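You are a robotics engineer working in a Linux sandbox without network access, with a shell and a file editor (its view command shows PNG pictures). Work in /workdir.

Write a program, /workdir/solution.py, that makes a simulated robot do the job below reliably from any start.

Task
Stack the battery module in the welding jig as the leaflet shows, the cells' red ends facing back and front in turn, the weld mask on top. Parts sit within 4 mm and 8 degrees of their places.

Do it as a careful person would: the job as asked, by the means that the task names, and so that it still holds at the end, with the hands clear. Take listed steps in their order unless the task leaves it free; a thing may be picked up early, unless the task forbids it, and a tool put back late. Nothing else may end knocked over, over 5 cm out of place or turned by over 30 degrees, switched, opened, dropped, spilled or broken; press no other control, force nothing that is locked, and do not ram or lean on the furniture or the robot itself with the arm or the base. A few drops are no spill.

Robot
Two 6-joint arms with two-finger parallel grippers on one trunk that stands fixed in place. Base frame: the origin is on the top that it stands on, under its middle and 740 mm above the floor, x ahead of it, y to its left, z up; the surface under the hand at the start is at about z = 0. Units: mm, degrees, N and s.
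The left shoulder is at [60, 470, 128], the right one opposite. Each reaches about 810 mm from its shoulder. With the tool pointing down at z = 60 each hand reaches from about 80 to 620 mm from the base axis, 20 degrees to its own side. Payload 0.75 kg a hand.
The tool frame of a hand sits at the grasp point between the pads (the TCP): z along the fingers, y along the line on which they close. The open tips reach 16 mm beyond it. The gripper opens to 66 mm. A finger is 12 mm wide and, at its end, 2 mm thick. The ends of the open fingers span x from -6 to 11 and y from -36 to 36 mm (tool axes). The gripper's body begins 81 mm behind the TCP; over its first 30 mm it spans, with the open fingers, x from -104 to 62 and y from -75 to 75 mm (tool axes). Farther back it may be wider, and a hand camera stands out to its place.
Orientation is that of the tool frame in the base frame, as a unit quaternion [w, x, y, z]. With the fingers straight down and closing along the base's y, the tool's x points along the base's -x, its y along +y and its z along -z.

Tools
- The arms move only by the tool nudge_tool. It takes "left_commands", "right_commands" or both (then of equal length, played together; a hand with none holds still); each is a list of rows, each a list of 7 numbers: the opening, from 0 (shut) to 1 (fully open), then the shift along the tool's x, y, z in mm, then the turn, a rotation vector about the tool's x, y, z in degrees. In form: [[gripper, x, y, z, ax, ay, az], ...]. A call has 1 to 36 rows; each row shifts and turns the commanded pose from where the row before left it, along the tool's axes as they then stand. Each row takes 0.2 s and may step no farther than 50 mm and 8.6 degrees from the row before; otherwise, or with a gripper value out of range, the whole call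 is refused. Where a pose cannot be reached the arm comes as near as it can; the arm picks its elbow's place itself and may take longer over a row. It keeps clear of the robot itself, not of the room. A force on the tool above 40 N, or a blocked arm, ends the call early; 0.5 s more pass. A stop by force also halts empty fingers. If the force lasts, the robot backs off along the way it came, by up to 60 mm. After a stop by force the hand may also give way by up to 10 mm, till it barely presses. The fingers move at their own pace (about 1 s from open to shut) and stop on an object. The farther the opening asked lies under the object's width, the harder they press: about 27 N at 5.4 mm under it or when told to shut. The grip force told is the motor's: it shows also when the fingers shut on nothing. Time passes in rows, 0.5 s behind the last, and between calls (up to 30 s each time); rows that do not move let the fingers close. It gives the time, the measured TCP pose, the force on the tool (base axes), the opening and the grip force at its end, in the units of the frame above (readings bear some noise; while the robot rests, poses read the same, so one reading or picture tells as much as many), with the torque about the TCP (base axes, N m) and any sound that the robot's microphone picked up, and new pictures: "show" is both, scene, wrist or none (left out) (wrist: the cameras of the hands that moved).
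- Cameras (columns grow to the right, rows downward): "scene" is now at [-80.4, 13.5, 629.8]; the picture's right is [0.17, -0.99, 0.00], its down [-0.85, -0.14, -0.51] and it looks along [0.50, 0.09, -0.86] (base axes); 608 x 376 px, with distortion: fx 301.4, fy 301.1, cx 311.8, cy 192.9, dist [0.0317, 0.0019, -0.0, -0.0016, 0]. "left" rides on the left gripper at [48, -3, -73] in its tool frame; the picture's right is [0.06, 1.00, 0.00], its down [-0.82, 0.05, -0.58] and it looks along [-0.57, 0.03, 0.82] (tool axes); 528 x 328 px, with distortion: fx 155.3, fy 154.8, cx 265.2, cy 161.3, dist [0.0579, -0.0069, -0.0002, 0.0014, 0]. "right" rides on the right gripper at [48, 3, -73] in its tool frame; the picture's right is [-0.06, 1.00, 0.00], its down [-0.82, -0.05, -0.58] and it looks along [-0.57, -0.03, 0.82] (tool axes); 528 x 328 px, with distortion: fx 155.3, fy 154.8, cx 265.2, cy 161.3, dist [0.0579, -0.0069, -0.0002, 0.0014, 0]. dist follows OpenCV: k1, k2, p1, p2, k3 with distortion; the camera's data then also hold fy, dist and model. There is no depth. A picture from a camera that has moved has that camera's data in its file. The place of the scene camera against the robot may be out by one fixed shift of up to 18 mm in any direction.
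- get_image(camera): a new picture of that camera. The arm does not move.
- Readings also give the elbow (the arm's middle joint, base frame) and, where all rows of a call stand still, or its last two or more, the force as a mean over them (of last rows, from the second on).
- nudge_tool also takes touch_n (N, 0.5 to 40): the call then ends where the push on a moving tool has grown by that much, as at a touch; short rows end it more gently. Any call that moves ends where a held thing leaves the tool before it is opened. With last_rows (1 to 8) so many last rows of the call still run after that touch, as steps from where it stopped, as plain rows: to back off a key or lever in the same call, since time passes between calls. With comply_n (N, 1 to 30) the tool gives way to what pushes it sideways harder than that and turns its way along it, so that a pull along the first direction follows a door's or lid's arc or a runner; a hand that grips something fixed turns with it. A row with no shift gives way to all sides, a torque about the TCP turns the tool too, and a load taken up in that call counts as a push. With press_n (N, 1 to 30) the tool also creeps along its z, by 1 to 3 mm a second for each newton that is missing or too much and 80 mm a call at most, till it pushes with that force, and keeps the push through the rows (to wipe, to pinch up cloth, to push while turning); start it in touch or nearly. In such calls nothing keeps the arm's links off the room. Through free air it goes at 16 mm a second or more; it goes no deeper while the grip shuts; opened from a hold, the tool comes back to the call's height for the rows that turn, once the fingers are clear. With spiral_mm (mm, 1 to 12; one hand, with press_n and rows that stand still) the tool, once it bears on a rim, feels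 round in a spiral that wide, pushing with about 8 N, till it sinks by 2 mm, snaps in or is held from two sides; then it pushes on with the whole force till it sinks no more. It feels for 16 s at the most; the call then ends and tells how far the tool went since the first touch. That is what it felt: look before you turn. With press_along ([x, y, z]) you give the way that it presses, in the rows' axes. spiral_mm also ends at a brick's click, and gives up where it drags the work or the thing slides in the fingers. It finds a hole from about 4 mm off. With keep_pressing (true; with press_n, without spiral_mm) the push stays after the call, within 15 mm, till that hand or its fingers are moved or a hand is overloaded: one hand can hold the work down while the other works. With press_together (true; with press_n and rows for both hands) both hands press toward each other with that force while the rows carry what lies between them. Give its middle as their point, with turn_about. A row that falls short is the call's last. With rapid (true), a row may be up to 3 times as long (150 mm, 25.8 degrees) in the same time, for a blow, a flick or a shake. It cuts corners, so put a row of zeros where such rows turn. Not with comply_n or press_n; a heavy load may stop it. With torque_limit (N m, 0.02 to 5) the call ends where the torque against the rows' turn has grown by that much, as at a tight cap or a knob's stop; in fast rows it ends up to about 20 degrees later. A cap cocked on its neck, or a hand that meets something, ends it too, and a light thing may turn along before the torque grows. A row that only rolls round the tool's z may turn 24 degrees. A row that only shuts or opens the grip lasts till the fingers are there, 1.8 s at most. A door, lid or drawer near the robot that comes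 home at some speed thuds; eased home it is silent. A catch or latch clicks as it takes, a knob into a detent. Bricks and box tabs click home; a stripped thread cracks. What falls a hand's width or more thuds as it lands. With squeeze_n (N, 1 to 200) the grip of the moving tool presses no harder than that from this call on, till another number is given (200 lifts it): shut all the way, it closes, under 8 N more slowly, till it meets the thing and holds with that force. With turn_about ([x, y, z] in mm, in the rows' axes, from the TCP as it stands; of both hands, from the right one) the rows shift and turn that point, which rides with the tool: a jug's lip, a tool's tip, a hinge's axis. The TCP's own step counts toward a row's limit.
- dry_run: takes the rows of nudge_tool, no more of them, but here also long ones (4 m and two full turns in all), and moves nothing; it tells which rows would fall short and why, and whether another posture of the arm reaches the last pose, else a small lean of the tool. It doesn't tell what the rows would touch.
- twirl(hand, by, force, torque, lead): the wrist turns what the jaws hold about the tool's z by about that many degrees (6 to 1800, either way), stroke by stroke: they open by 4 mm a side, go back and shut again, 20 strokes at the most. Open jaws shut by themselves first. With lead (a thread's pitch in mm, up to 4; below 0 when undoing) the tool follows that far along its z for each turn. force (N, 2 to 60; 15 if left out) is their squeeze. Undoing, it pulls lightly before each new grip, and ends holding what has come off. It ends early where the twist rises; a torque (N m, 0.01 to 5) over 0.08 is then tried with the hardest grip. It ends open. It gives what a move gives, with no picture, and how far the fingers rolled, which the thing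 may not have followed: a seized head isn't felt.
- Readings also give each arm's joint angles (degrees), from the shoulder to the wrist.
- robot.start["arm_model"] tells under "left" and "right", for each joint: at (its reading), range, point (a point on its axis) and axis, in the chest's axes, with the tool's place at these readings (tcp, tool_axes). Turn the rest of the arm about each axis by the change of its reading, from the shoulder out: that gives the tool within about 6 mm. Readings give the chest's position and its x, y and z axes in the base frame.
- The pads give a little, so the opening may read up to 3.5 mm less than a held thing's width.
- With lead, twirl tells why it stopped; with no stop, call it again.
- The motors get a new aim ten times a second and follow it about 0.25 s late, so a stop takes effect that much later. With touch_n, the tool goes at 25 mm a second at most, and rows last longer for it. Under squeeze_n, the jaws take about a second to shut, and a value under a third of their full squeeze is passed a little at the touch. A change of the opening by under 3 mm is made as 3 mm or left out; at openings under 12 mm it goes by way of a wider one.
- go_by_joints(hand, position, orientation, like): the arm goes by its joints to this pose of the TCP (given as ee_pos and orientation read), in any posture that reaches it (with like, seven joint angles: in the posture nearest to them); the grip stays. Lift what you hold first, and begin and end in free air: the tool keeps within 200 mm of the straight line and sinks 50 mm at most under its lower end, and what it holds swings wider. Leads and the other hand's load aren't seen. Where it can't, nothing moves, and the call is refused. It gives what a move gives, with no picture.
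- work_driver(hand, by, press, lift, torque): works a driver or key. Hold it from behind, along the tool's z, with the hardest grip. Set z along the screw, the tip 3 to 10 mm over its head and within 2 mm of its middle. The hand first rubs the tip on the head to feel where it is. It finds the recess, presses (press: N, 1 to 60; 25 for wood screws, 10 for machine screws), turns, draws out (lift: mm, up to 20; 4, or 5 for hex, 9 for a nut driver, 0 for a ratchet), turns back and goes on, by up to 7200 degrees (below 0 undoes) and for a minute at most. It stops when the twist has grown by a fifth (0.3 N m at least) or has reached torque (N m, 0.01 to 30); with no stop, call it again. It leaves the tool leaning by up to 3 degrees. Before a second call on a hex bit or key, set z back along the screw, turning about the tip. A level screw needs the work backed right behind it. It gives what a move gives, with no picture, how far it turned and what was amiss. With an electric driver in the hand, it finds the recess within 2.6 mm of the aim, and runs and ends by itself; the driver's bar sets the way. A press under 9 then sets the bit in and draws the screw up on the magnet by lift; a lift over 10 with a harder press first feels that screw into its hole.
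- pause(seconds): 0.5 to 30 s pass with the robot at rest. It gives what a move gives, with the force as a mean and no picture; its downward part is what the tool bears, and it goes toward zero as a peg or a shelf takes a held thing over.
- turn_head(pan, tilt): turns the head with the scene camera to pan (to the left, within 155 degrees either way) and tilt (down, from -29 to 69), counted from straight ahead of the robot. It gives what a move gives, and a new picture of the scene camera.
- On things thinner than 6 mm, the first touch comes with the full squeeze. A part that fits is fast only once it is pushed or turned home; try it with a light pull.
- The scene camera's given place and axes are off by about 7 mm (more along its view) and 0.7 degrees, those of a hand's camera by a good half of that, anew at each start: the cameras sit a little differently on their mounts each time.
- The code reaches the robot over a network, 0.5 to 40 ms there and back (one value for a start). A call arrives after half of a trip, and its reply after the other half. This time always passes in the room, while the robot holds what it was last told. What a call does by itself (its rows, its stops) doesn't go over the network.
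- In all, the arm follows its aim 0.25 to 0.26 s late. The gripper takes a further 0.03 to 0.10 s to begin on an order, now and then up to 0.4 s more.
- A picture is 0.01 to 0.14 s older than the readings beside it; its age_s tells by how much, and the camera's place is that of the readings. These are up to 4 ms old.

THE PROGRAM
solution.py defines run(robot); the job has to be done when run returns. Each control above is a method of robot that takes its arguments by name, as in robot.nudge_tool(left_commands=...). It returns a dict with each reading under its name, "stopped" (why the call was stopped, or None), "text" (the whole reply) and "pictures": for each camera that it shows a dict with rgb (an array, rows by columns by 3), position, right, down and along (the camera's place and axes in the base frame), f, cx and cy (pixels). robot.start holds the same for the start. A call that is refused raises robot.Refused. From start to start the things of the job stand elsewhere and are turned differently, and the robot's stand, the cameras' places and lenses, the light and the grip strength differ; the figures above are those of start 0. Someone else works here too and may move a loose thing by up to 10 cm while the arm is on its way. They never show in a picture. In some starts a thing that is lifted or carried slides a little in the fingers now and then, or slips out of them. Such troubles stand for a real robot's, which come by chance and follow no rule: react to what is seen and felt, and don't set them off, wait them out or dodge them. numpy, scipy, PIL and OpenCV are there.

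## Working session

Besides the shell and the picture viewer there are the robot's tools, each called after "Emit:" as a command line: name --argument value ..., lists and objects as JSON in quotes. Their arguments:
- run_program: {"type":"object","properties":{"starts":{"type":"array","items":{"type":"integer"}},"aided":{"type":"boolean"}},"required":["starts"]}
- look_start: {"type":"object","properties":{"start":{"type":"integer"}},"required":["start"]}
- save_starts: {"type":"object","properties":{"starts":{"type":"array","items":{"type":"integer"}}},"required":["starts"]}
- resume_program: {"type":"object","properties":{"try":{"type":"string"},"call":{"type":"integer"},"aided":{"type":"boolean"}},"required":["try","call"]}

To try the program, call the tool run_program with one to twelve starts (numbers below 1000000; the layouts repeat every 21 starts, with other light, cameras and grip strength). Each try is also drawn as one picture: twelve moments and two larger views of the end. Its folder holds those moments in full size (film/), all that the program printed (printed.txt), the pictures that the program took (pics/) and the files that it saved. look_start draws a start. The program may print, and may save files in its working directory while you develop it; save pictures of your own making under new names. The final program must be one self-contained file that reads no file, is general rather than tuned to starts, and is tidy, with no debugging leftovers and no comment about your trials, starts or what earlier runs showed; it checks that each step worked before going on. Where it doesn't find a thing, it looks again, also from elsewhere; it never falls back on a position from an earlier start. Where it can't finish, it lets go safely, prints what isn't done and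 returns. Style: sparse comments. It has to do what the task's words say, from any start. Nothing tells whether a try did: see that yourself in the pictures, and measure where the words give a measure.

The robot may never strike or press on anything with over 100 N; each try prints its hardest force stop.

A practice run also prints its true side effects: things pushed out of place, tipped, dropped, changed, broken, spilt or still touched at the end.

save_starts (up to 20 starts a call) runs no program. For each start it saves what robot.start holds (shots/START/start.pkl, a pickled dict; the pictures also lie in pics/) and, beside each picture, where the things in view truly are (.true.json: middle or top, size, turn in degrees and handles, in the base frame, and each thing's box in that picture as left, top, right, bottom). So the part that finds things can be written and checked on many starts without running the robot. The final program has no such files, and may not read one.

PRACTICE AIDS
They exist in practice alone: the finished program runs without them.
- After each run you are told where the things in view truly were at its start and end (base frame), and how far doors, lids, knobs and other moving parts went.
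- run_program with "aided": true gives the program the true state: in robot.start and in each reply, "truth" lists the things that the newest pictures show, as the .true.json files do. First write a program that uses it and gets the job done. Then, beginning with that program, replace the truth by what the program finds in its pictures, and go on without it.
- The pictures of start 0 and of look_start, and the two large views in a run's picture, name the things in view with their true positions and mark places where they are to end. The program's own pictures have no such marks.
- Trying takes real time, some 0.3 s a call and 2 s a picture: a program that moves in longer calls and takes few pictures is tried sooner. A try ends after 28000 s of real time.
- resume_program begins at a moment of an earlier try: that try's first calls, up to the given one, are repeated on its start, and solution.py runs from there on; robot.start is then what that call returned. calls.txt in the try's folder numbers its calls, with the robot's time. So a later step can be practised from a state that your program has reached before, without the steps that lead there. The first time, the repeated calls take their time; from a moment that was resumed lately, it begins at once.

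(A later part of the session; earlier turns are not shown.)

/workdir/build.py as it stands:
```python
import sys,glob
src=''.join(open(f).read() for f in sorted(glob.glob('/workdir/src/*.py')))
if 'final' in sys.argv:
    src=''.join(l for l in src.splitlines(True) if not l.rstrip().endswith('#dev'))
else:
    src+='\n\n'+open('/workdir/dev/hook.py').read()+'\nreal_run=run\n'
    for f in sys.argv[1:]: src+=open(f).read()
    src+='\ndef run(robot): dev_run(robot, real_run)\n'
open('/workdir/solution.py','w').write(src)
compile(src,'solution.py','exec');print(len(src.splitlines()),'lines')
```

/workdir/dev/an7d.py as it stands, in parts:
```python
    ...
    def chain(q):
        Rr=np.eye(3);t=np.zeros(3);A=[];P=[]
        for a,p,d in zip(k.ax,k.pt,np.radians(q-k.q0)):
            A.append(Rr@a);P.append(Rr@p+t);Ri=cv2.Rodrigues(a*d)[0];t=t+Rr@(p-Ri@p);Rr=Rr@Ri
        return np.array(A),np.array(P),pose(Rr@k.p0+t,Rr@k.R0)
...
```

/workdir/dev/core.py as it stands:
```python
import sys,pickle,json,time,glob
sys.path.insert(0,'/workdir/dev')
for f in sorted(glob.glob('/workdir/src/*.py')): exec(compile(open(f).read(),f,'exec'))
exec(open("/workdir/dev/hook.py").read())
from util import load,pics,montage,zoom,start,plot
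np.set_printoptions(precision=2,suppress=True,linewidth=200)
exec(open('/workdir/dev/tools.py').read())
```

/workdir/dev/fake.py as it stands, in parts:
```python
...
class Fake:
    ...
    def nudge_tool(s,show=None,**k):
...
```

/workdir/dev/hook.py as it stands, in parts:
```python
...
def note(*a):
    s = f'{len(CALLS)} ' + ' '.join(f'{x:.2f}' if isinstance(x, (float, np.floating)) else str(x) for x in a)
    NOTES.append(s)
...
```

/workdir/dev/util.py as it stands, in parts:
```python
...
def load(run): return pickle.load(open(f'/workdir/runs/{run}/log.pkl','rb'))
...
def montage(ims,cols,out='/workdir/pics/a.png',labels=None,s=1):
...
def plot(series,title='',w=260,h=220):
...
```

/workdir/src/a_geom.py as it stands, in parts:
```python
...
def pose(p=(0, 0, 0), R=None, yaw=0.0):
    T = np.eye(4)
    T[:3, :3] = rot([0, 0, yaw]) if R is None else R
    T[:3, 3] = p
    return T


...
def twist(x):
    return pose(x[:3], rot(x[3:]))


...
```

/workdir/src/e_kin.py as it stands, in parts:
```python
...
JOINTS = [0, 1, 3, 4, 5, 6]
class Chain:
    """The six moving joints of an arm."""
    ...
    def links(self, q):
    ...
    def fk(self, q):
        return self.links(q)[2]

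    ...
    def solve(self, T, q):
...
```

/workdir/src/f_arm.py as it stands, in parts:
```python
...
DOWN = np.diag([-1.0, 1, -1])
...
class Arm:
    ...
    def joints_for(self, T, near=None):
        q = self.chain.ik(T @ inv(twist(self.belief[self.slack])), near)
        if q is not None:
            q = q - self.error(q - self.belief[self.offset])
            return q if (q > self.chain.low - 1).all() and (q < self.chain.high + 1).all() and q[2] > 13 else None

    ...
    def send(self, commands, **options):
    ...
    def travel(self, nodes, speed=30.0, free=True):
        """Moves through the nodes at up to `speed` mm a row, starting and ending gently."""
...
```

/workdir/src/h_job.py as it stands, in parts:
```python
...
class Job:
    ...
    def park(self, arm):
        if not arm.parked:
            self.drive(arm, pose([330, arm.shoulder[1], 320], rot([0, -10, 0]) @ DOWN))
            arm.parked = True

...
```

```bash
cd /workdir/dev; cat > d.py <<'EOF'
from core import *
L=load(sys.argv[1]);a,b=int(sys.argv[2]),int(sys.argv[3])
A=L['arms'];np.set_printoptions(formatter={'float':lambda x:f'{x:6.2f}'})
for p,r in zip(A,A[1:]):
    if a<=r['call']<=b:
        h=r['hand'];c=L['calls'][r['call']-1];d=c[2];ch=Chain(L['start']['arm_model'][h],np.array(L['start']['chest position']))
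        raw=np.array(d[h+'_joint angles'])[JOINTS];J=[0,1,2,4];T=ch.fk(r['command'])
        print(r['call'],d['time'],'cmd',r['command'][J],'raw',raw[J],'fine-raw',(r['q']-raw)[J],'cmdpos',T[:3,3],'pos',np.array(d[h+'_ee_pos']),d[h+'_contact_force'])
print(d['text'])
EOF
python d.py 008_start2 279 306
```

```text
279 369.9 cmd [ 76.17  37.11  33.56 107.37] raw [ 76.20  36.80  33.60 108.10] fine-raw [  0.06  -0.06   0.08   0.01] cmdpos [191.76 -31.44 231.25] pos [190.90 -28.10 234.00] [-2.3, 8.0, -2.2]
280 370.6 cmd [ 76.17  37.11  33.56 107.37] raw [ 76.20  36.80  33.60 108.10] fine-raw [  0.06  -0.10   0.15  -0.11] cmdpos [191.76 -31.44 231.25] pos [190.90 -28.30 234.00] [-2.4, 7.0, -1.7]
281 372.1 cmd [ 75.38  34.25  40.53 102.77] raw [ 76.10  34.10  38.80 103.30] fine-raw [  0.05  -0.00  -0.02   0.02] cmdpos [196.76 -27.69 221.84] pos [191.10 -30.60 232.30] [-0.2, -6.4, 10.6]
282 372.9 cmd [ 75.38  34.25  40.53 102.77] raw [ 76.10  34.10  38.80 103.30] fine-raw [  0.04  -0.09   0.13  -0.09] cmdpos [196.76 -27.69 221.84] pos [191.30 -30.50 232.30] [-0.4, -5.5, 11.2]
283 373.6 cmd [ 75.38  35.14  42.05 102.77] raw [ 76.00  33.80  40.00 102.80] fine-raw [  0.04   0.03   0.08  -0.12] cmdpos [196.25 -25.72 206.05] pos [191.30 -29.70 228.00] [2.1, -6.0, 16.7]
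284 374.4 cmd [ 75.22  35.55  42.93 102.77] raw [ 75.90  33.70  40.90 102.60] fine-raw [  0.07   0.09  -0.10  -0.02] cmdpos [197.18 -23.85 197.85] pos [191.50 -28.40 224.60] [0.6, -6.9, 19.4]
285 375.5 cmd [ 75.22  35.92  43.21 102.77] raw [ 75.90  33.70  41.80 102.30] fine-raw [  0.01  -0.01   0.05  -0.06] cmdpos [197.12 -23.60 193.20] pos [191.30 -27.20 220.10] [-1.5, 1.2, 17.0]
286 376.2 cmd [ 75.22  35.98  43.21 101.48] raw [ 75.90  34.20  41.40 102.00] fine-raw [  0.06  -0.02   0.12  -0.06] cmdpos [198.31 -28.02 192.56] pos [191.80 -29.70 217.50] [-2.5, 2.2, 15.6]
287 376.9 cmd [ 75.22  34.49  43.21 101.85] raw [ 75.90  33.90  42.20 101.40] fine-raw [  0.07   0.02  -0.12   0.11] cmdpos [197.50 -24.98 206.00] pos [191.60 -29.60 217.00] [-0.2, -10.4, 12.3]
288 377.6 cmd [ 75.20  34.34  43.21 102.22] raw [ 75.90  33.80  42.30 101.50] fine-raw [  0.02   0.03  -0.05   0.01] cmdpos [197.34 -23.46 207.29] pos [191.90 -29.00 216.90] [0.1, -4.3, 7.9]
289 378.3 cmd [ 75.20  34.22  43.21 102.39] raw [ 75.90  33.80  42.30 101.60] fine-raw [ -0.01   0.06  -0.14   0.06] cmdpos [196.13 -23.00 208.37] pos [192.00 -28.70 217.00] [0.5, -6.1, 8.5]
290 379.1 cmd [ 75.20  34.14  43.21 102.54] raw [ 75.90  33.70  42.40 102.00] fine-raw [ -0.01  -0.01   0.05  -0.06] cmdpos [195.79 -22.44 209.07] pos [191.70 -26.80 217.00] [1.3, -9.1, 9.5]
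291 379.9 cmd [ 75.20  35.68  41.87 102.54] raw [ 75.80  33.90  42.10 102.20] fine-raw [  0.01  -0.02   0.06  -0.06] cmdpos [196.86 -27.56 202.11] pos [192.20 -26.90 216.80] [-3.6, 5.2, 7.7]
292 380.6 cmd [ 75.20  35.78  41.45 102.54] raw [ 75.80  34.60  40.90 102.90] fine-raw [  0.03   0.03  -0.08   0.06] cmdpos [196.63 -28.78 203.33] pos [192.70 -28.10 217.00] [-0.5, 6.3, 6.8]
293 381.3 cmd [ 75.20  34.59  43.90 101.47] raw [ 75.80  33.70  42.50 101.50] fine-raw [  0.02   0.09  -0.21   0.15] cmdpos [195.71 -25.22 201.41] pos [192.40 -28.20 217.00] [1.4, -5.9, 15.7]
294 382.0 cmd [ 75.20  34.27  45.24 100.46] raw [ 75.70  33.20  43.30 100.90] fine-raw [  0.02   0.13  -0.21   0.07] cmdpos [195.68 -25.05 197.39] pos [192.70 -28.00 217.00] [-0.9, -7.6, 16.8]
295 382.7 cmd [ 75.99  36.13  40.22 104.16] raw [ 75.90  35.20  39.90 103.40] fine-raw [  0.07   0.04  -0.07   0.03] cmdpos [191.37 -27.74 206.49] pos [191.90 -29.80 216.50] [-0.2, 2.2, 3.8]
296 383.4 cmd [ 75.99  36.13  40.22 104.16] raw [ 76.00  35.30  39.70 103.70] fine-raw [  0.02   0.08  -0.12   0.05] cmdpos [191.37 -27.74 206.49] pos [191.60 -29.50 216.50] [-1.8, 3.9, 3.5]
297 384.2 cmd [ 75.99  35.31  40.22 104.55] raw [ 76.10  35.30  39.60 104.20] fine-raw [  0.04  -0.03   0.16  -0.09] cmdpos [190.75 -25.30 213.84] pos [191.00 -27.80 216.60] [1.9, -10.2, 8.5]
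298 384.9 cmd [ 75.99  35.08  40.22 103.26] raw [ 76.10  35.20  39.90 103.60] fine-raw [  0.03  -0.04   0.01  -0.06] cmdpos [190.70 -29.61 215.91] pos [191.10 -29.30 216.80] [1.5, -7.0, 7.6]
299 385.6 cmd [ 75.99  34.85  41.68 103.26] raw [ 76.10  34.90  40.30 103.40] fine-raw [  0.06  -0.11   0.33  -0.16] cmdpos [189.84 -26.14 210.54] pos [190.20 -28.40 216.50] [2.2, -8.1, 9.8]
300 386.4 cmd [ 75.99  34.58  41.68 102.79] raw [ 76.20  34.70  40.70 103.20] fine-raw [ -0.01  -0.03   0.10  -0.03] cmdpos [192.22 -26.79 212.99] pos [190.10 -28.10 216.70] [-1.5, 1.5, 2.5]
301 387.1 cmd [ 75.99  34.40  41.68 102.61] raw [ 76.30  34.60  40.90 103.10] fine-raw [ -0.02  -0.03   0.06  -0.08] cmdpos [192.77 -27.05 214.62] pos [189.90 -28.20 216.80] [1.2, -6.4, 9.0]
302 387.8 cmd [ 75.99  34.24  41.68 102.45] raw [ 76.30  34.40  41.20 102.60] fine-raw [  0.01  -0.08   0.17  -0.06] cmdpos [193.28 -27.20 216.15] pos [190.00 -28.60 217.00] [1.6, -7.8, 8.6]
303 388.5 cmd [ 75.99  34.04  42.51 102.45] raw [ 76.40  33.90  42.00 102.20] fine-raw [  0.00   0.04   0.04  -0.07] cmdpos [193.06 -25.02 213.64] pos [189.70 -28.00 217.00] [0.6, -8.3, 9.8]
304 389.2 cmd [ 75.15  33.87  42.18 102.45] raw [ 75.90  33.90  42.10 102.10] fine-raw [  0.04   0.00   0.01  -0.02] cmdpos [195.84 -24.75 216.67] pos [191.40 -27.50 216.90] [0.3, -1.5, 2.5]
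305 389.9 cmd [ 75.15  33.79  42.11 102.45] raw [ 75.80  33.90  42.10 102.10] fine-raw [  0.06   0.02  -0.05   0.04] cmdpos [195.85 -24.77 217.83] pos [191.70 -27.40 217.00] [-0.6, -3.6, 4.0]
306 390.6 cmd [ 75.15  33.73  42.01 102.45] raw [ 75.70  34.00  41.80 102.80] fine-raw [  0.05  -0.06   0.09  -0.02] cmdpos [195.88 -24.89 218.84] pos [191.90 -25.40 217.60] [-2.4, 8.5, -5.6]
time: 390.6
left_ee_pos: [191.9, -25.4, 217.6]
left_orientation: [0.018, 0.677, 0.735, 0.005]
left_contact_force: [-2.4, 8.5, -5.6]
left_moment: [-0.13, -0.1, 0.05]
left_gripper_width: 55.6
left_grasp_force: 33.2
left_joint angles: [75.7, 34.0, 0.0, 41.8, -1.7, 102.8, -10.0]
left_elbow: [114.0, 259.9, 343.7]
right_ee_pos: [326.5, -474.4, 319.4]
right_orientation: [0.096, -0.025, 0.995, -0.005]
right_contact_force: [0.0, -0.4, -0.6]
right_moment: [-0.03, -0.03, -0.04]
right_gripper_width: 12.8
right_grasp_force: 0.1
right_joint angles: [-0.8, -22.3, 0.0, 95.4, -0.2, 95.9, -3.9]
right_elbow: [1.0, -468.9, 428.0]
left joints allow a turn about the tool's z of: [160.0, -180.0]
chest position: [0.2, -0.0, 128.1]
chest axes: [[1.0, 0.0, 0.0], [0.0, 1.0, 0.0], [0.0, 0.0, 1.0]]
head pan, tilt: [-0.1, 58.1]
```

```bash
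cd /workdir/dev; cat > d.py <<'EOF'
from core import *
L=load(sys.argv[1]);a,b=int(sys.argv[2]),int(sys.argv[3])
A=L['arms'];np.set_printoptions(formatter={'float':lambda x:f'{x:6.2f}'})
for p,r in zip(A,A[1:]):
    if a<=r['call']<=b:
        h=r['hand'];c=L['calls'][r['call']-1];d=c[2];ch=Chain(L['start']['arm_model'][h],np.array(L['start']['chest position']))
        raw=np.array(d[h+'_joint angles'])[JOINTS];J=[0,1,2,4]
        ax,pt,T=ch.links(raw);F=np.array(d[h+'_contact_force']);M=np.array(d[h+'_moment'])
        tau=(ax*(np.cross(T[:3,3]-pt,F)/1000+M)).sum(1)
        row=np.array(c[1][h+'_commands'])[:,1:].sum(0)
        print(r['call'],'row',row,'raw',raw[J],'cmd-raw',(r['command']-raw)[J],'tau',-tau[J])
EOF
python d.py 008_start2 31 72;python d.py 008_start2 91 106
```

```text
31 row [172.53 427.73 -59.83  -2.65  -1.11  -1.56] raw [ 75.80  37.90  42.40  98.70] cmd-raw [ -0.01  -0.58   0.82  -0.80] tau [ -0.19  -1.34  -2.31  -1.75]
32 row [  0.00   0.00   0.00   0.00   0.00   0.00] raw [ 75.80  38.00  42.40  98.80] cmd-raw [ -0.01  -0.68   0.82  -0.90] tau [ -0.25  -1.21  -2.15  -1.65]
33 row [ -1.23  -5.70   6.65  -0.59   0.70  -0.39] raw [ 75.50  36.60  47.30  95.00] cmd-raw [ -0.40  -1.56   1.19  -0.47] tau [  0.12   1.81   3.05   2.12]
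34 row [  0.00   0.00   0.00   0.00   0.00   0.00] raw [ 75.50  36.60  47.30  95.00] cmd-raw [ -0.40  -1.56   1.19  -0.47] tau [ -0.02   0.94   2.52   2.08]
35 row [  2.69   0.71   0.27  -0.20   0.77  -0.12] raw [ 75.20  36.50  47.40  95.00] cmd-raw [ -0.10  -1.46   1.14  -0.47] tau [  0.66   1.06   1.50   1.02]
36 row [  2.05   0.68  -0.01  -0.20   0.59  -0.32] raw [ 75.00  36.50  47.40  95.10] cmd-raw [  0.10  -1.46   1.14  -0.57] tau [ -0.00   0.92   1.23   0.81]
37 row [  1.87   1.15   0.87  -0.12  -0.03  -0.31] raw [ 75.00  36.50  47.40  95.00] cmd-raw [  0.34  -1.46   1.32  -0.76] tau [  0.18   1.03   1.93   1.38]
38 row [  1.00   0.75   9.46   0.97   0.33  -0.13] raw [ 75.30  36.50  47.50  94.80] cmd-raw [  0.14  -0.44   1.22  -0.56] tau [  0.47   2.01   1.80   0.66]
39 row [ -3.61  -2.07   1.31   0.62  -1.04   0.63] raw [ 75.40  36.50  48.30  94.20] cmd-raw [  0.04  -0.44   0.68   0.04] tau [ -0.23   0.39   0.93   0.71]
40 row [  1.88  -1.10 -13.38  -1.29  -0.41   0.14] raw [ 75.50  36.40  48.30  94.50] cmd-raw [  0.16  -1.92   0.91  -0.26] tau [  0.65  -0.97   0.47   1.17]
41 row [  1.91   2.09  -3.83  -0.83   0.52  -0.63] raw [ 75.50  36.30  48.30  94.60] cmd-raw [  0.16  -1.96   0.43  -0.36] tau [  0.81  -1.83  -1.00   0.12]
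42 row [ -3.55   0.05  -2.02  -0.06  -1.02  -0.01] raw [ 75.60  36.20  48.10  94.70] cmd-raw [  0.06  -1.86   0.25  -0.46] tau [  0.00  -1.68  -0.71   0.28]
43 row [  1.84   2.93  -1.25  -0.99   0.49  -0.08] raw [ 75.70  36.20  47.40  94.50] cmd-raw [ -0.04  -1.99   0.95  -0.91] tau [  0.04  -1.01  -0.20   0.35]
44 row [ -3.37  -3.16  16.80   2.33   0.75   0.38] raw [ 75.60  36.30  47.40  94.50] cmd-raw [ -0.45  -0.29   0.95  -0.28] tau [  0.22   0.23  -0.36  -0.51]
45 row [ -0.87   1.41 -12.20  -2.26  -0.76   0.03] raw [ 75.50  36.20  47.80  93.60] cmd-raw [ -0.35  -1.94   1.32  -0.79] tau [ -0.29   0.76   2.49   2.11]
46 row [  0.18  -0.16   4.00   0.00  -0.00  -0.02] raw [ 75.50  35.80  48.40  92.90] cmd-raw [ -0.35  -1.65   1.69  -0.94] tau [ -0.28   1.81   2.59   1.59]
47 row [ -2.25  -1.86   4.87   2.26   0.43   0.23] raw [ 75.30  36.70  46.90  95.50] cmd-raw [ -0.34  -0.49   0.45  -0.60] tau [ -0.38  -0.92  -2.60  -2.20]
48 row [  0.00   0.00   0.00   0.00   0.00   0.00] raw [ 75.30  36.70  46.90  95.50] cmd-raw [ -0.34  -0.49   0.45  -0.60] tau [ -0.22  -2.05  -3.05  -1.99]
49 row [  2.08   2.64   2.32  -0.48   0.67   0.44] raw [ 75.30  36.80  46.90  95.10] cmd-raw [ -0.34  -0.34   0.45  -0.69] tau [ -0.04  -1.11  -2.40  -1.90]
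50 row [  0.43  -0.90   0.16   0.28   0.13  -0.00] raw [ 75.30  36.90  46.80  95.10] cmd-raw [ -0.34  -0.42   0.55  -0.41] tau [ -0.08   0.67   0.05  -0.44]
51 row [  0.14  -0.43  -0.00   0.12   0.04  -0.00] raw [ 75.30  36.90  46.80  95.10] cmd-raw [ -0.34  -0.42   0.55  -0.28] tau [  0.26   1.01   0.27  -0.40]
52 row [  0.14  -0.42   0.21   0.15   0.05  -0.69] raw [ 75.30  37.00  46.80  95.40] cmd-raw [ -0.34  -0.50   0.55  -0.44] tau [ -0.60  -0.64  -1.84  -1.54]
53 row [ -2.32   0.57  -1.27  -0.12  -0.64   0.74] raw [ 75.20  37.20  46.20  95.80] cmd-raw [ -0.24  -0.60   0.74  -0.84] tau [ -0.13  -1.29  -2.68  -2.08]
54 row [ -0.08  -0.45  -0.00   0.13  -0.02   0.16] raw [ 75.30  37.30  46.20  95.80] cmd-raw [ -0.34  -0.70   0.74  -0.73] tau [ -0.63  -0.99  -1.83  -1.42]
55 row [  2.30   0.75  -0.02  -0.22   0.66  -0.69] raw [ 75.30  37.30  46.10  95.90] cmd-raw [ -0.34  -0.70   0.84  -0.83] tau [  0.82  -1.05  -2.02  -1.52]
56 row [ -2.14  -0.80  -0.01   0.23  -0.61   0.03] raw [ 75.30  37.30  46.10  95.90] cmd-raw [ -0.34  -0.70   0.84  -0.81] tau [ -0.59  -0.62  -1.51  -1.28]
57 row [ -0.03  -0.73  -8.15  -1.25  -0.42   0.02] raw [ 75.30  36.80  46.90  94.90] cmd-raw [ -0.34  -1.63   1.01  -0.67] tau [ -0.61   0.99   2.28   1.68]
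58 row [  0.16  -0.09   4.00   0.00  -0.00  -0.03] raw [ 75.30  36.60  47.30  94.50] cmd-raw [ -0.34  -1.55   1.60  -1.13] tau [ -0.72   2.48   2.69   1.19]
59 row [  4.44  -0.11 -10.79  -0.21  -0.23   0.04] raw [ 75.30  36.60  46.90  95.60] cmd-raw [  0.21  -2.06   0.86  -0.83] tau [  0.51  -1.20  -0.85  -0.16]
60 row [  0.00   0.00   0.00   0.00   0.00   0.00] raw [ 75.30  36.60  46.80  95.60] cmd-raw [  0.21  -2.06   0.96  -0.83] tau [ -0.30  -1.65  -0.99  -0.02]
61 row [ -0.01   0.28   2.49  -0.02  -0.01  -0.02] raw [ 75.30  36.40  47.00  94.80] cmd-raw [  0.21  -1.86   1.24  -0.53] tau [  0.38   0.31   2.18   2.11]
62 row [  2.53  -1.47   3.62   0.50   0.71  -0.06] raw [ 75.40  36.30  47.50  95.10] cmd-raw [  0.11  -1.76   1.44  -0.83] tau [  0.16  -0.11   0.89   1.03]
63 row [ -2.14  -1.01   1.32   0.32  -0.62   0.04] raw [ 75.40  36.30  47.80  94.70] cmd-raw [  0.11  -1.76   1.39  -0.58] tau [  0.24   0.66   2.21   1.92]
64 row [  1.36  -0.10  -2.48  -0.33   0.30  -0.02] raw [ 75.50  36.20  48.00  94.70] cmd-raw [  0.01  -2.00   1.31  -0.58] tau [ -0.06   0.43   2.16   2.02]
65 row [ -1.89  -0.43  -0.01   0.12  -0.54   0.26] raw [ 75.50  36.00  48.30  94.50] cmd-raw [  0.01  -1.80   1.01  -0.43] tau [  0.28  -0.25   0.71   0.93]
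66 row [  1.46   1.23  -0.01  -0.35   0.42  -0.62] raw [ 75.50  36.00  48.30  94.60] cmd-raw [  0.01  -1.80   1.01  -0.73] tau [ -0.19  -0.45   0.22   0.50]
67 row [  0.62  -0.23   1.91   0.10   0.17  -0.22] raw [ 75.50  35.80  48.60  94.00] cmd-raw [  0.01  -1.60   1.07  -0.35] tau [  0.44   1.08   2.67   2.10]
68 row [ -1.23  -1.37   1.48   0.42  -0.36   0.61] raw [ 75.50  35.80  48.60  94.40] cmd-raw [  0.01  -1.60   1.36  -0.75] tau [  0.17  -0.57   0.17   0.55]
69 row [ -0.05   0.11  10.34   1.19   0.26   0.17] raw [ 75.50  35.80  49.30  93.70] cmd-raw [  0.01  -0.47   0.66   0.03] tau [ -0.13   0.58   1.13   0.84]
70 row [ -0.38   0.87  -2.46  -0.31  -0.10   0.02] raw [ 75.50  35.80  49.10  94.10] cmd-raw [  0.01  -0.47   0.39  -0.22] tau [  0.03  -1.78  -2.59  -1.50]
71 row [  0.73  -3.01  -5.41  -0.68  -0.22  -0.00] raw [ 75.50  35.70  49.80  93.40] cmd-raw [  0.01  -1.91   1.35  -0.35] tau [  0.23   0.77   2.49   2.14]
72 row [  0.18  -0.07   4.00  -0.00  -0.00  -0.03] raw [ 75.50  35.50  50.60  92.60] cmd-raw [  0.01  -1.80   1.47  -0.38] tau [ -0.25   0.87   2.83   2.39]
91 row [169.16 360.20 -57.29  -2.33  -0.47  -0.56] raw [ 74.70  28.80  58.40  92.20] cmd-raw [  0.06  -0.39   0.29  -0.56] tau [  0.37  -1.62  -2.84  -1.71]
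92 row [  0.00   0.00   0.00   0.00   0.00   0.00] raw [ 74.80  28.90  58.30  92.20] cmd-raw [ -0.04  -0.49   0.39  -0.56] tau [  0.23  -0.71  -2.15  -1.57]
93 row [ -3.98  -6.61   5.46  -0.97   0.15  -0.84] raw [ 74.20  28.10  61.80  88.90] cmd-raw [ -0.36  -1.65   1.10  -0.42] tau [ -0.14   0.32   2.13   1.71]
94 row [  0.00   0.00   0.00   0.00   0.00   0.00] raw [ 74.20  28.10  61.80  88.90] cmd-raw [ -0.36  -1.65   1.10  -0.42] tau [ -0.33   0.42   2.11   1.66]
95 row [  4.79   0.89   0.38  -0.34   1.34  -0.02] raw [ 74.20  28.10  62.00  88.90] cmd-raw [ -0.36  -1.72   1.11  -0.42] tau [ -0.18   0.04   1.90   1.69]
96 row [  0.24   0.39  -0.00  -0.11   0.07   0.77] raw [ 74.20  28.10  62.10  88.80] cmd-raw [ -0.36  -1.72   1.01  -0.40] tau [ -0.13   0.68   2.31   1.67]
97 row [ -0.14   0.36  -0.70  -0.19  -0.07   0.26] raw [ 74.20  27.90  62.30  88.40] cmd-raw [ -0.36  -1.60   0.81  -0.12] tau [ -0.10   0.42   2.31   1.82]
98 row [ -2.32  -0.67  -0.01   0.20  -0.66  -0.85] raw [ 74.10  27.90  62.30  88.40] cmd-raw [ -0.26  -1.60   0.81  -0.15] tau [ -0.22   0.04   1.55   1.33]
99 row [  2.58   0.42  -0.02  -0.12   0.74   0.02] raw [ 74.10  27.80  62.30  88.50] cmd-raw [ -0.26  -1.50   0.81  -0.12] tau [ -0.44   0.09   1.29   1.13]
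100 row [  0.32   0.12  -0.00  -0.03   0.09   0.65] raw [ 74.10  27.80  62.30  88.60] cmd-raw [ -0.26  -1.50   0.81  -0.22] tau [ -0.34  -0.29   0.57   0.69]
101 row [ -1.63  -0.22  -0.01   0.06  -0.47   0.05] raw [ 74.10  27.80  62.30  88.60] cmd-raw [ -0.26  -1.50   0.81  -0.31] tau [ -0.29   0.34   1.44   1.08]
102 row [ -0.09   0.27  -0.00  -0.08  -0.03   0.05] raw [ 74.10  27.80  62.40  88.60] cmd-raw [ -0.26  -1.50   0.71  -0.39] tau [ -0.00   0.00   1.08   0.95]
103 row [ -0.05   0.13   0.00  -0.04  -0.01   0.06] raw [ 74.10  27.80  62.40  88.60] cmd-raw [ -0.26  -1.50   0.71  -0.43] tau [  0.41  -0.65   0.30   0.63]
104 row [ -0.08   0.24  -0.00  -0.07  -0.02   0.00] raw [ 74.10  27.80  62.30  88.60] cmd-raw [ -0.26  -1.50   0.81  -0.51] tau [  0.15  -0.66  -0.22   0.21]
105 row [  0.91  -2.06   6.81   0.52   0.18  -0.03] raw [ 74.10  27.80  63.20  87.80] cmd-raw [ -0.26  -1.50   1.22  -0.46] tau [  0.09   0.55   1.57   1.13]
106 row [  0.29   0.22  12.88   0.97   0.34  -0.05] raw [ 74.10  27.80  64.40  86.60] cmd-raw [ -0.26  -0.46   0.75  -0.01] tau [ -0.34   0.59   0.95   0.47]
```

```bash
cd /workdir; sed -i 's/^FLOOR, WALL_TOP, POST_TOP, PIN_TOP = .*/FLOOR, WALL_TOP, POST_TOP, PIN_TOP = 12.0, 70.6, 120.0, 160.0/' src/d_models.py
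cat > dev/x_fric.py <<'EOF'
def real_run(robot):
    job = Job(robot); L, R = job.arms
    for a in job.arms: job.park(a)
    q0 = R.joints_for(pose([200, 10, 235], DOWN)); print(q0)
    R.travel([q0 + [-2, -3, 0, 0, 0, 0], q0])
    for j in range(6):
        n = (10, 22, 18, 14, 10, 12)[j]
        for s in [1] * n + [-1] * n + [1] * 4:
            note('step', j, s)
            R.send([R.command + s * .12 * np.eye(6)[j]])
    for k in range(30):
        note('pitch')
        R.send([R.chain.solve(R.chain.fk(R.command) @ twist(np.array([0, 0, 0, .03, 0, 0])), R.command)])
    for k in range(10):
        note('rest')
        R.send([R.command])
EOF
python build.py dev/x_fric.py
```

```text
1447 lines
```

Emit:
run_program --starts '[2,9]' --aided true

```text
start 2: the program ran to its end; ended at 181 s after 239 calls; force stops 0; side effects: none; picture: runs/009_start2/film.png
truly, at the start (base frame, mm): small battery cell middle [290.0, 306.0, 65.0], turned -87.0 degrees; small battery cell middle [293.0, 244.0, 65.0], turned -87.0 degrees; small battery cell middle [297.0, 182.0, 65.0], turned -87.0 degrees; small battery cell middle [394.0, 312.0, 65.0], turned -87.0 degrees; small battery cell middle [397.0, 250.0, 65.0], turned -87.0 degrees; small battery cell middle [401.0, 188.0, 65.0], turned -87.0 degrees; insulating plate middle [385.0, -238.0, 57.0], turned -93.0 degrees; insulating plate middle [384.0, -274.0, 57.0], turned -93.0 degrees; insulating plate middle [382.0, -310.0, 57.0], turned -93.0 degrees; insulating plate middle [380.0, -346.0, 57.0], turned -93.0 degrees; insulating plate middle [378.0, -382.0, 57.0], turned -93.0 degrees; link carrier middle [109.0, -287.0, 7.0], turned -37.0 degrees; cell link middle [65.0,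 48.0, 8.0], turned 91.0 degrees; cell link middle [350.0, 19.0, 8.0], turned 35.0 degrees; cell link middle [55.0, -138.0, 8.0], turned -151.0 degrees; cell link middle [328.0, -57.0, 8.0], turned 162.0 degrees
truly, at the end (base frame, mm): small battery cell middle [290.0, 306.0, 65.0], turned -87.0 degrees; small battery cell middle [293.0, 244.0, 65.0], turned -87.0 degrees; small battery cell middle [297.0, 182.0, 65.0], turned -87.0 degrees; small battery cell middle [394.0, 312.0, 65.0], turned -87.0 degrees; small battery cell middle [397.0, 250.0, 65.0], turned -87.0 degrees; small battery cell middle [401.0, 188.0, 65.0], turned -87.0 degrees; insulating plate middle [385.0, -238.0, 57.0], turned -93.0 degrees; insulating plate middle [384.0, -274.0, 57.0], turned -93.0 degrees; insulating plate middle [382.0, -310.0, 57.0], turned -93.0 degrees; insulating plate middle [380.0, -346.0, 57.0], turned -93.0 degrees; insulating plate middle [378.0, -382.0, 57.0], turned -93.0 degrees; link carrier middle [109.0, -287.0, 7.0], turned -37.0 degrees; cell link middle [65.0, 48.0, 8.0], turned 91.0 degrees; cell link middle [350.0, 19.0, 8.0], turned 35.0 degrees; cell link middle [55.0, -138.0, 8.0], turned -151.0 degrees; cell link middle [328.0, -57.0, 8.0], turned 162.0 degrees
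[ 73.8  32.9  40.3   0.  106.8  73.7]
calls 239 wall 92 cpu 0

start 9: the program ran to its end; ended at 192 s after 239 calls; force stops 0; side effects: none; picture: runs/009_start9/film.png
truly, at the start (base frame, mm): small battery cell middle [225.0, 396.0, 65.0], turned -88.0 degrees; small battery cell middle [227.0, 334.0, 65.0], turned -88.0 degrees; small battery cell middle [229.0, 272.0, 65.0], turned -88.0 degrees; small battery cell middle [329.0, 399.0, 65.0], turned -88.0 degrees; small battery cell middle [331.0, 337.0, 65.0], turned -88.0 degrees; small battery cell middle [333.0, 275.0, 65.0], turned -88.0 degrees; insulating plate middle [308.0, -212.0, 57.0], turned -90.0 degrees; insulating plate middle [308.0, -248.0, 57.0], turned -90.0 degrees; insulating plate middle [308.0, -284.0, 57.0], turned -90.0 degrees; insulating plate middle [309.0, -320.0, 57.0], turned -90.0 degrees; insulating plate middle [309.0, -356.0, 57.0], turned -90.0 degrees; link carrier middle [275.0, -476.0, 7.0], turned -12.0 degrees; cell link middle [265.0, 60.0, 8.0], turned 44.0 degrees; cell link middle [426.0, -323.0, 8.0], turned -147.0 degrees; cell link middle [212.0, -189.0, 8.0], turned 103.0 degrees; cell link middle [51.0, -201.0, 8.0], turned 102.0 degrees
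truly, at the end (base frame, mm): small battery cell middle [225.0, 396.0, 65.0], turned -88.0 degrees; small battery cell middle [227.0, 334.0, 65.0], turned -88.0 degrees; small battery cell middle [229.0, 272.0, 65.0], turned -88.0 degrees; small battery cell middle [329.0, 399.0, 65.0], turned -88.0 degrees; small battery cell middle [331.0, 337.0, 65.0], turned -88.0 degrees; small battery cell middle [333.0, 275.0, 65.0], turned -88.0 degrees; insulating plate middle [308.0, -212.0, 57.0], turned -90.0 degrees; insulating plate middle [308.0, -248.0, 57.0], turned -90.0 degrees; insulating plate middle [308.0, -284.0, 57.0], turned -90.0 degrees; insulating plate middle [309.0, -320.0, 57.0], turned -90.0 degrees; insulating plate middle [309.0, -356.0, 57.0], turned -90.0 degrees; link carrier middle [275.0, -476.0, 7.0], turned -12.0 degrees; cell link middle [265.0, 60.0, 8.0], turned 44.0 degrees; cell link middle [426.0, -323.0, 8.0], turned -147.0 degrees; cell link middle [212.0, -189.0, 8.0], turned 103.0 degrees; cell link middle [51.0, -201.0, 8.0], turned 102.0 degrees
[ 73.8  32.9  40.2   0.  106.9  73.7]
calls 239 wall 98 cpu 0
```

```bash
cd /workdir/dev; cat > d.py <<'EOF'
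from core import *
ims=[]
for run in ('009_start2','009_start9'):
    L=load(run);A=L['arms'][2:];C=np.array([a['command'] for a in A]);Q=np.array([a['q'] for a in A])
    RAW=np.array([np.array(L['calls'][a['call']-1][2]['right_joint angles'])[JOINTS] for a in A])
    k=0;r1=[];r2=[]
    for j in range(6):
        n=2*(10,22,18,14,10,12)[j]+4;s=slice(k,k+n+1);k+=n
        r1.append(plot([(C[s,j]-C[s,j][0],Q[s,j]-Q[s,j][0]),(C[s,j]-C[s,j][0],RAW[s,j]-Q[s,j][0])],f'J{j+1}'))
        r2.append(plot([(np.arange(n+1),RAW[s,i]-RAW[s,i][0]) for i in range(6) if i!=j],'others'))
    s=slice(k,None);n=len(Q[s])
    r1.append(plot([(np.arange(n),C[s,i]-C[s,i][0]) for i in range(6)],'pitch cmd'));r2.append(plot([(np.arange(n),RAW[s,i]-RAW[s,i][0]) for i in range(6)],'pitch raw'))
    ims+=r1+r2
montage(ims,7)
EOF
python d.py
```

```text
(no output)
```

View /workdir/pics/a.png

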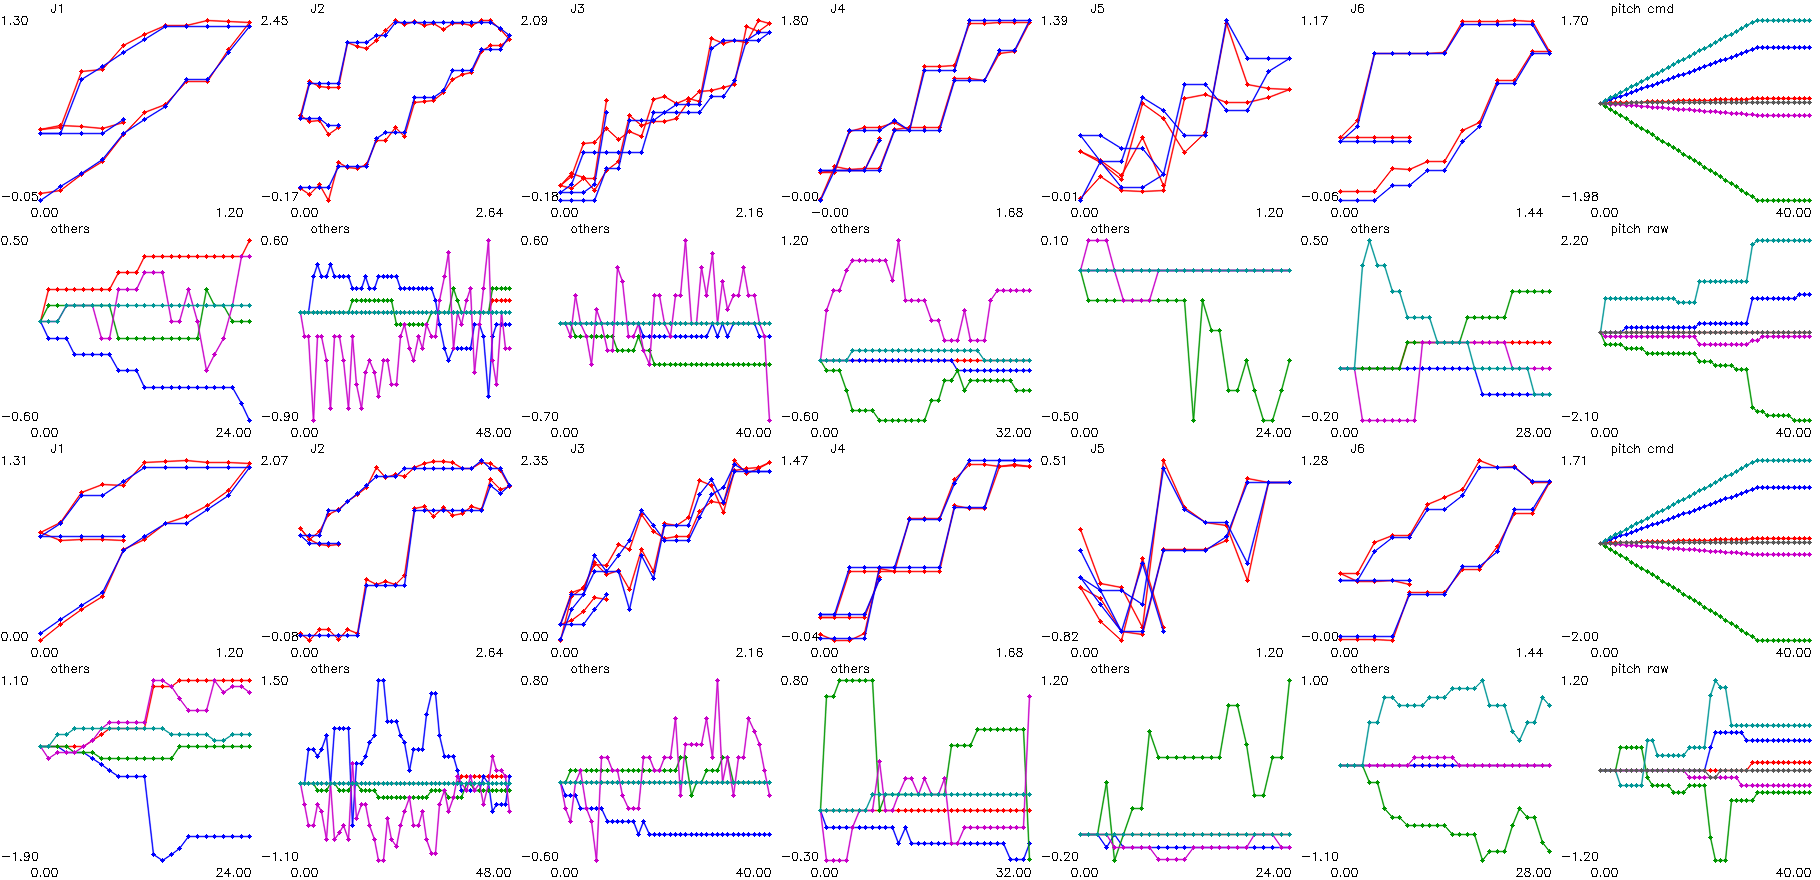

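```bash
cd /workdir; cat > dev/x_fric.py <<'EOF'
def real_run(robot):
    job = Job(robot); L, R = job.arms
    for a in job.arms: job.park(a)
    q0 = R.joints_for(pose([60, 20, 235], DOWN)); print(q0)
    R.travel([q0 + [-2, -3, 0, 0, 0, 0], q0])
    def rows(tag, *r, **k):
        note(tag); robot.nudge_tool(right_commands=[[1, *map(float, x)] for x in r], **k)
    e = np.eye(6)
    for k in range(15): rows('a', .01 * e[0], -.01 * e[0])
    for s in (1, -1, 1):
        for k in range(40): rows('b', s * .03 * e[3])
    for s in (1, -1, 1):
        for k in range(25): rows('c', s * .2 * e[1])
    for s in (-1, 1):
        for k in range(30): rows('d', s * .04 * e[3] + 2 * e[5], -2 * e[5])
    for s in (-1, 1):
        for k in range(30): rows('e', s * .04 * e[4])
EOF
python build.py dev/x_fric.py
```

```text
1448 lines
```

Emit:
run_program --starts '[9]' --aided true

```text
start 9: the program ran to its end; ended at 275 s after 333 calls; force stops 0; side effects: none; picture: runs/010_start9/film.png
truly, at the start (base frame, mm): small battery cell middle [225.0, 396.0, 65.0], turned -88.0 degrees; small battery cell middle [227.0, 334.0, 65.0], turned -88.0 degrees; small battery cell middle [229.0, 272.0, 65.0], turned -88.0 degrees; small battery cell middle [329.0, 399.0, 65.0], turned -88.0 degrees; small battery cell middle [331.0, 337.0, 65.0], turned -88.0 degrees; small battery cell middle [333.0, 275.0, 65.0], turned -88.0 degrees; insulating plate middle [308.0, -212.0, 57.0], turned -90.0 degrees; insulating plate middle [308.0, -248.0, 57.0], turned -90.0 degrees; insulating plate middle [308.0, -284.0, 57.0], turned -90.0 degrees; insulating plate middle [309.0, -320.0, 57.0], turned -90.0 degrees; insulating plate middle [309.0, -356.0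, 57.0], turned -90.0 degrees; link carrier middle [275.0, -476.0, 7.0], turned -12.0 degrees; cell link middle [265.0, 60.0, 8.0], turned 44.0 degrees; cell link middle [426.0, -323.0, 8.0], turned -147.0 degrees; cell link middle [212.0, -189.0, 8.0], turned 103.0 degrees; cell link middle [51.0, -201.0, 8.0], turned 102.0 degrees
truly, at the end (base frame, mm): small battery cell middle [225.0, 396.0, 65.0], turned -88.0 degrees; small battery cell middle [227.0, 334.0, 65.0], turned -88.0 degrees; small battery cell middle [229.0, 272.0, 65.0], turned -88.0 degrees; small battery cell middle [329.0, 399.0, 65.0], turned -88.0 degrees; small battery cell middle [331.0, 337.0, 65.0], turned -88.0 degrees; small battery cell middle [333.0, 275.0, 65.0], turned -88.0 degrees; insulating plate middle [308.0, -212.0, 57.0], turned -90.0 degrees; insulating plate middle [308.0, -248.0, 57.0], turned -90.0 degrees; insulating plate middle [308.0, -284.0, 57.0], turned -90.0 degrees; insulating plate middle [309.0, -320.0, 57.0], turned -90.0 degrees; insulating plate middle [309.0, -356.0, 57.0], turned -90.0 degrees; link carrier middle [275.0, -476.0, 7.0], turned -12.0 degrees; cell link middle [265.0, 60.0, 8.0], turned 44.0 degrees; cell link middle [426.0, -323.0, 8.0], turned -147.0 degrees; cell link middle [51.0, -201.0, 8.0], turned 102.0 degrees; cell link middle [313.0, -100.0, 8.0], turned 131.0 degrees
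[ 90.   29.5  46.1   0.  104.4  90. ]
calls 333 wall 170 cpu 0
```

```bash
cd /workdir/dev; cat > d.py <<'EOF'
from core import *
run=sys.argv[1];L=load(run);tags=[l.split() for l in open(f'../runs/{run}/notes.txt')]
ims=[]
for t in sorted({x[1] for x in tags}):
    idx=[int(x[0]) for x in tags if x[1]==t];D=[L['calls'][i][2] for i in idx]
    RAW=np.array([np.array(d['right_joint angles'])[JOINTS] for d in D]);P=np.array([d['right_ee_pos'] for d in D]);n=np.arange(len(D))
    ims.append(np.vstack([plot([(n,RAW[:,i]-RAW[0,i]) for i in range(6)],t+' J:r,b,g,m,c,k',w=380,h=380),plot([(n,P[:,i]-P[0,i]) for i in range(3)],'xyz',w=380,h=300)]))
montage(ims,len(ims))
EOF
python d.py 010_start9
```

```text
(no output)
```

View /workdir/pics/a.png

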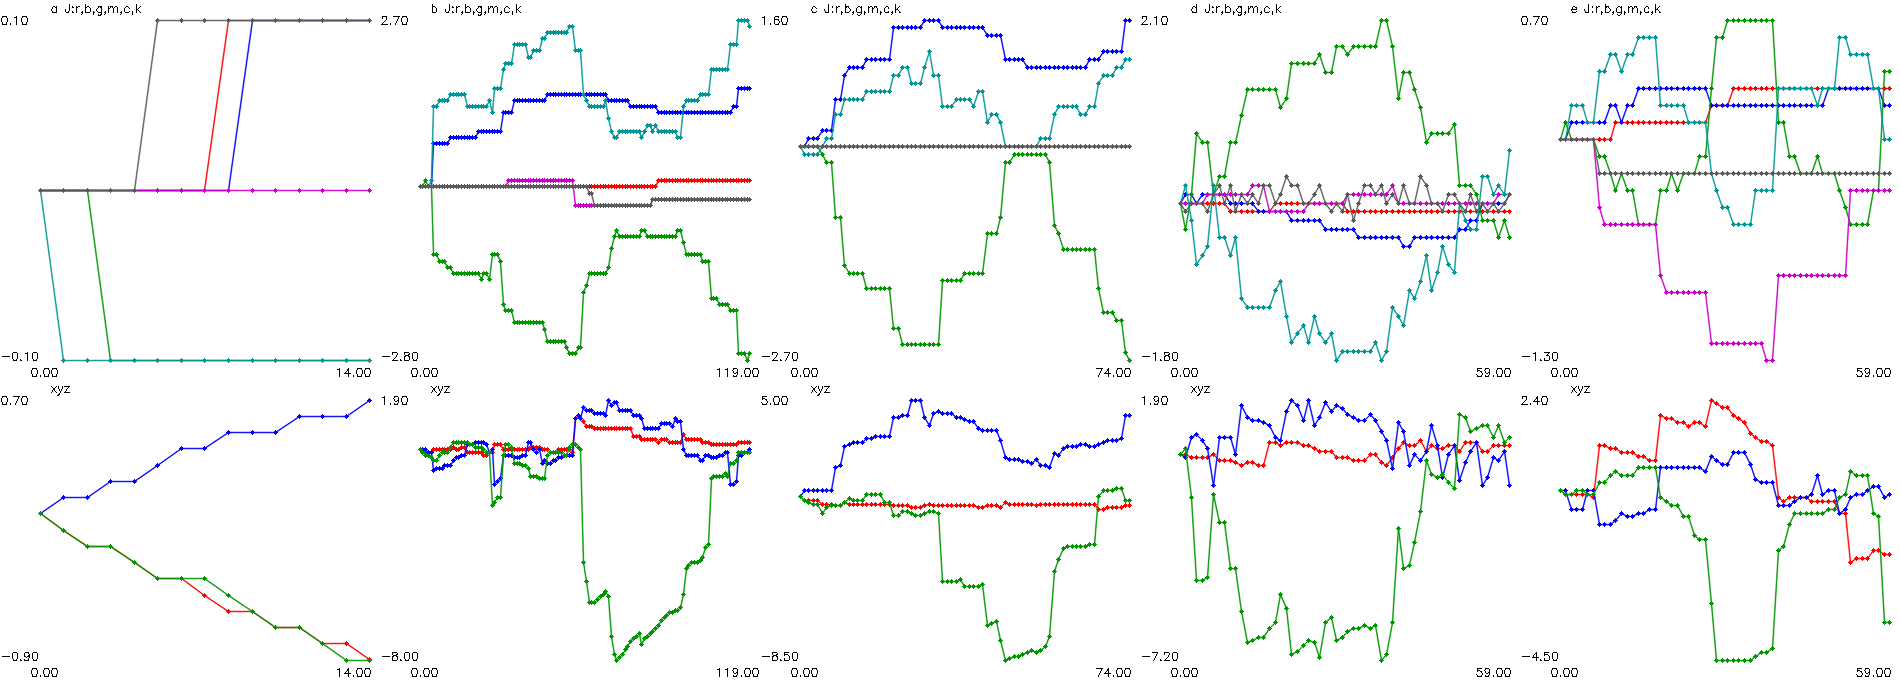

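```bash
cd /workdir; cat > dev/x_fric.py <<'EOF'
def real_run(robot):
    job = Job(robot); L, R = job.arms
    for a in job.arms: job.park(a)
    q0 = R.joints_for(pose([60, -30, 235], DOWN)); print(q0)
    R.travel([q0 + [-2, -3, 0, 0, 0, 0], q0])
    def rows(tag, *r, **k):
        note(tag); robot.nudge_tool(right_commands=[[1, *map(float, x)] for x in r], **k)
    e = np.eye(6)
    for tag, k in (('a', {}), ('b', dict(comply_n=30)), ('c', dict(touch_n=40)), ('d', dict(rapid=True)), ('e', dict(torque_limit=5))):
        rows('_', -12 * e[1]); rows('_', 4 * e[1])
        for n in range(32): rows(tag, .25 * e[1], **k)
        rows('_', -12 * e[0]); rows('_', 4 * e[0])
        for n in range(24): rows(tag, .25 * e[0], **k)
        rows('_', -3 * e[4]); rows('_', 1.5 * e[4])
        for n in range(24): rows(tag, .0625 * e[4], **k)
EOF
python build.py dev/x_fric.py; sed -i "s/for t in sorted({x\[1\] for x in tags})/for t in sorted({x[1] for x in tags}-{'_','STOPPED'})/" dev/d.py
```

```text
1446 lines
```

Emit:
run_program --starts '[9]' --aided true

```text
start 9: the program ran to its end; ended at 335 s after 433 calls; force stops 0; side effects: none; picture: runs/011_start9/film.png
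truly, at the start (base frame, mm): small battery cell middle [225.0, 396.0, 65.0], turned -88.0 degrees; small battery cell middle [227.0, 334.0, 65.0], turned -88.0 degrees; small battery cell middle [229.0, 272.0, 65.0], turned -88.0 degrees; small battery cell middle [329.0, 399.0, 65.0], turned -88.0 degrees; small battery cell middle [331.0, 337.0, 65.0], turned -88.0 degrees; small battery cell middle [333.0, 275.0, 65.0], turned -88.0 degrees; insulating plate middle [308.0, -212.0, 57.0], turned -90.0 degrees; insulating plate middle [308.0, -248.0, 57.0], turned -90.0 degrees; insulating plate middle [308.0, -284.0, 57.0], turned -90.0 degrees; insulating plate middle [309.0, -320.0, 57.0], turned -90.0 degrees; insulating plate middle [309.0, -356.0, 57.0], turned -90.0 degrees; link carrier middle [275.0, -476.0, 7.0], turned -12.0 degrees; cell link middle [265.0, 60.0, 8.0], turned 44.0 degrees; cell link middle [426.0, -323.0, 8.0], turned -147.0 degrees; cell link middle [212.0, -189.0, 8.0], turned 103.0 degrees; cell link middle [51.0, -201.0, 8.0], turned 102.0 degrees
truly, at the end (base frame, mm): small battery cell middle [225.0, 396.0, 65.0], turned -88.0 degrees; small battery cell middle [227.0, 334.0, 65.0], turned -88.0 degrees; small battery cell middle [229.0, 272.0, 65.0], turned -88.0 degrees; small battery cell middle [329.0, 399.0, 65.0], turned -88.0 degrees; small battery cell middle [331.0, 337.0, 65.0], turned -88.0 degrees; small battery cell middle [333.0, 275.0, 65.0], turned -88.0 degrees; insulating plate middle [308.0, -212.0, 57.0], turned -90.0 degrees; insulating plate middle [308.0, -248.0, 57.0], turned -90.0 degrees; insulating plate middle [309.0, -356.0, 57.0], turned -90.0 degrees; link carrier middle [275.0, -476.0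, 7.0], turned -12.0 degrees; cell link middle [265.0, 60.0, 8.0], turned 44.0 degrees; cell link middle [426.0, -323.0, 8.0], turned -147.0 degrees; cell link middle [212.0, -189.0, 8.0], turned 103.0 degrees; cell link middle [51.0, -201.0, 8.0], turned 102.0 degrees; cell link middle [313.0, -100.0, 8.0], turned 131.0 degrees; black end lug middle [316.0, 189.0, 8.0], turned 131.0 degrees
[90.  16.5 66.7  0.  96.9 90. ]
calls 433 wall 192 cpu 0
```

```bash
cd /workdir/dev; python d.py 011_start9; grep STOP ../runs/011_start9/notes.txt | head
```

```text
(no output)
```

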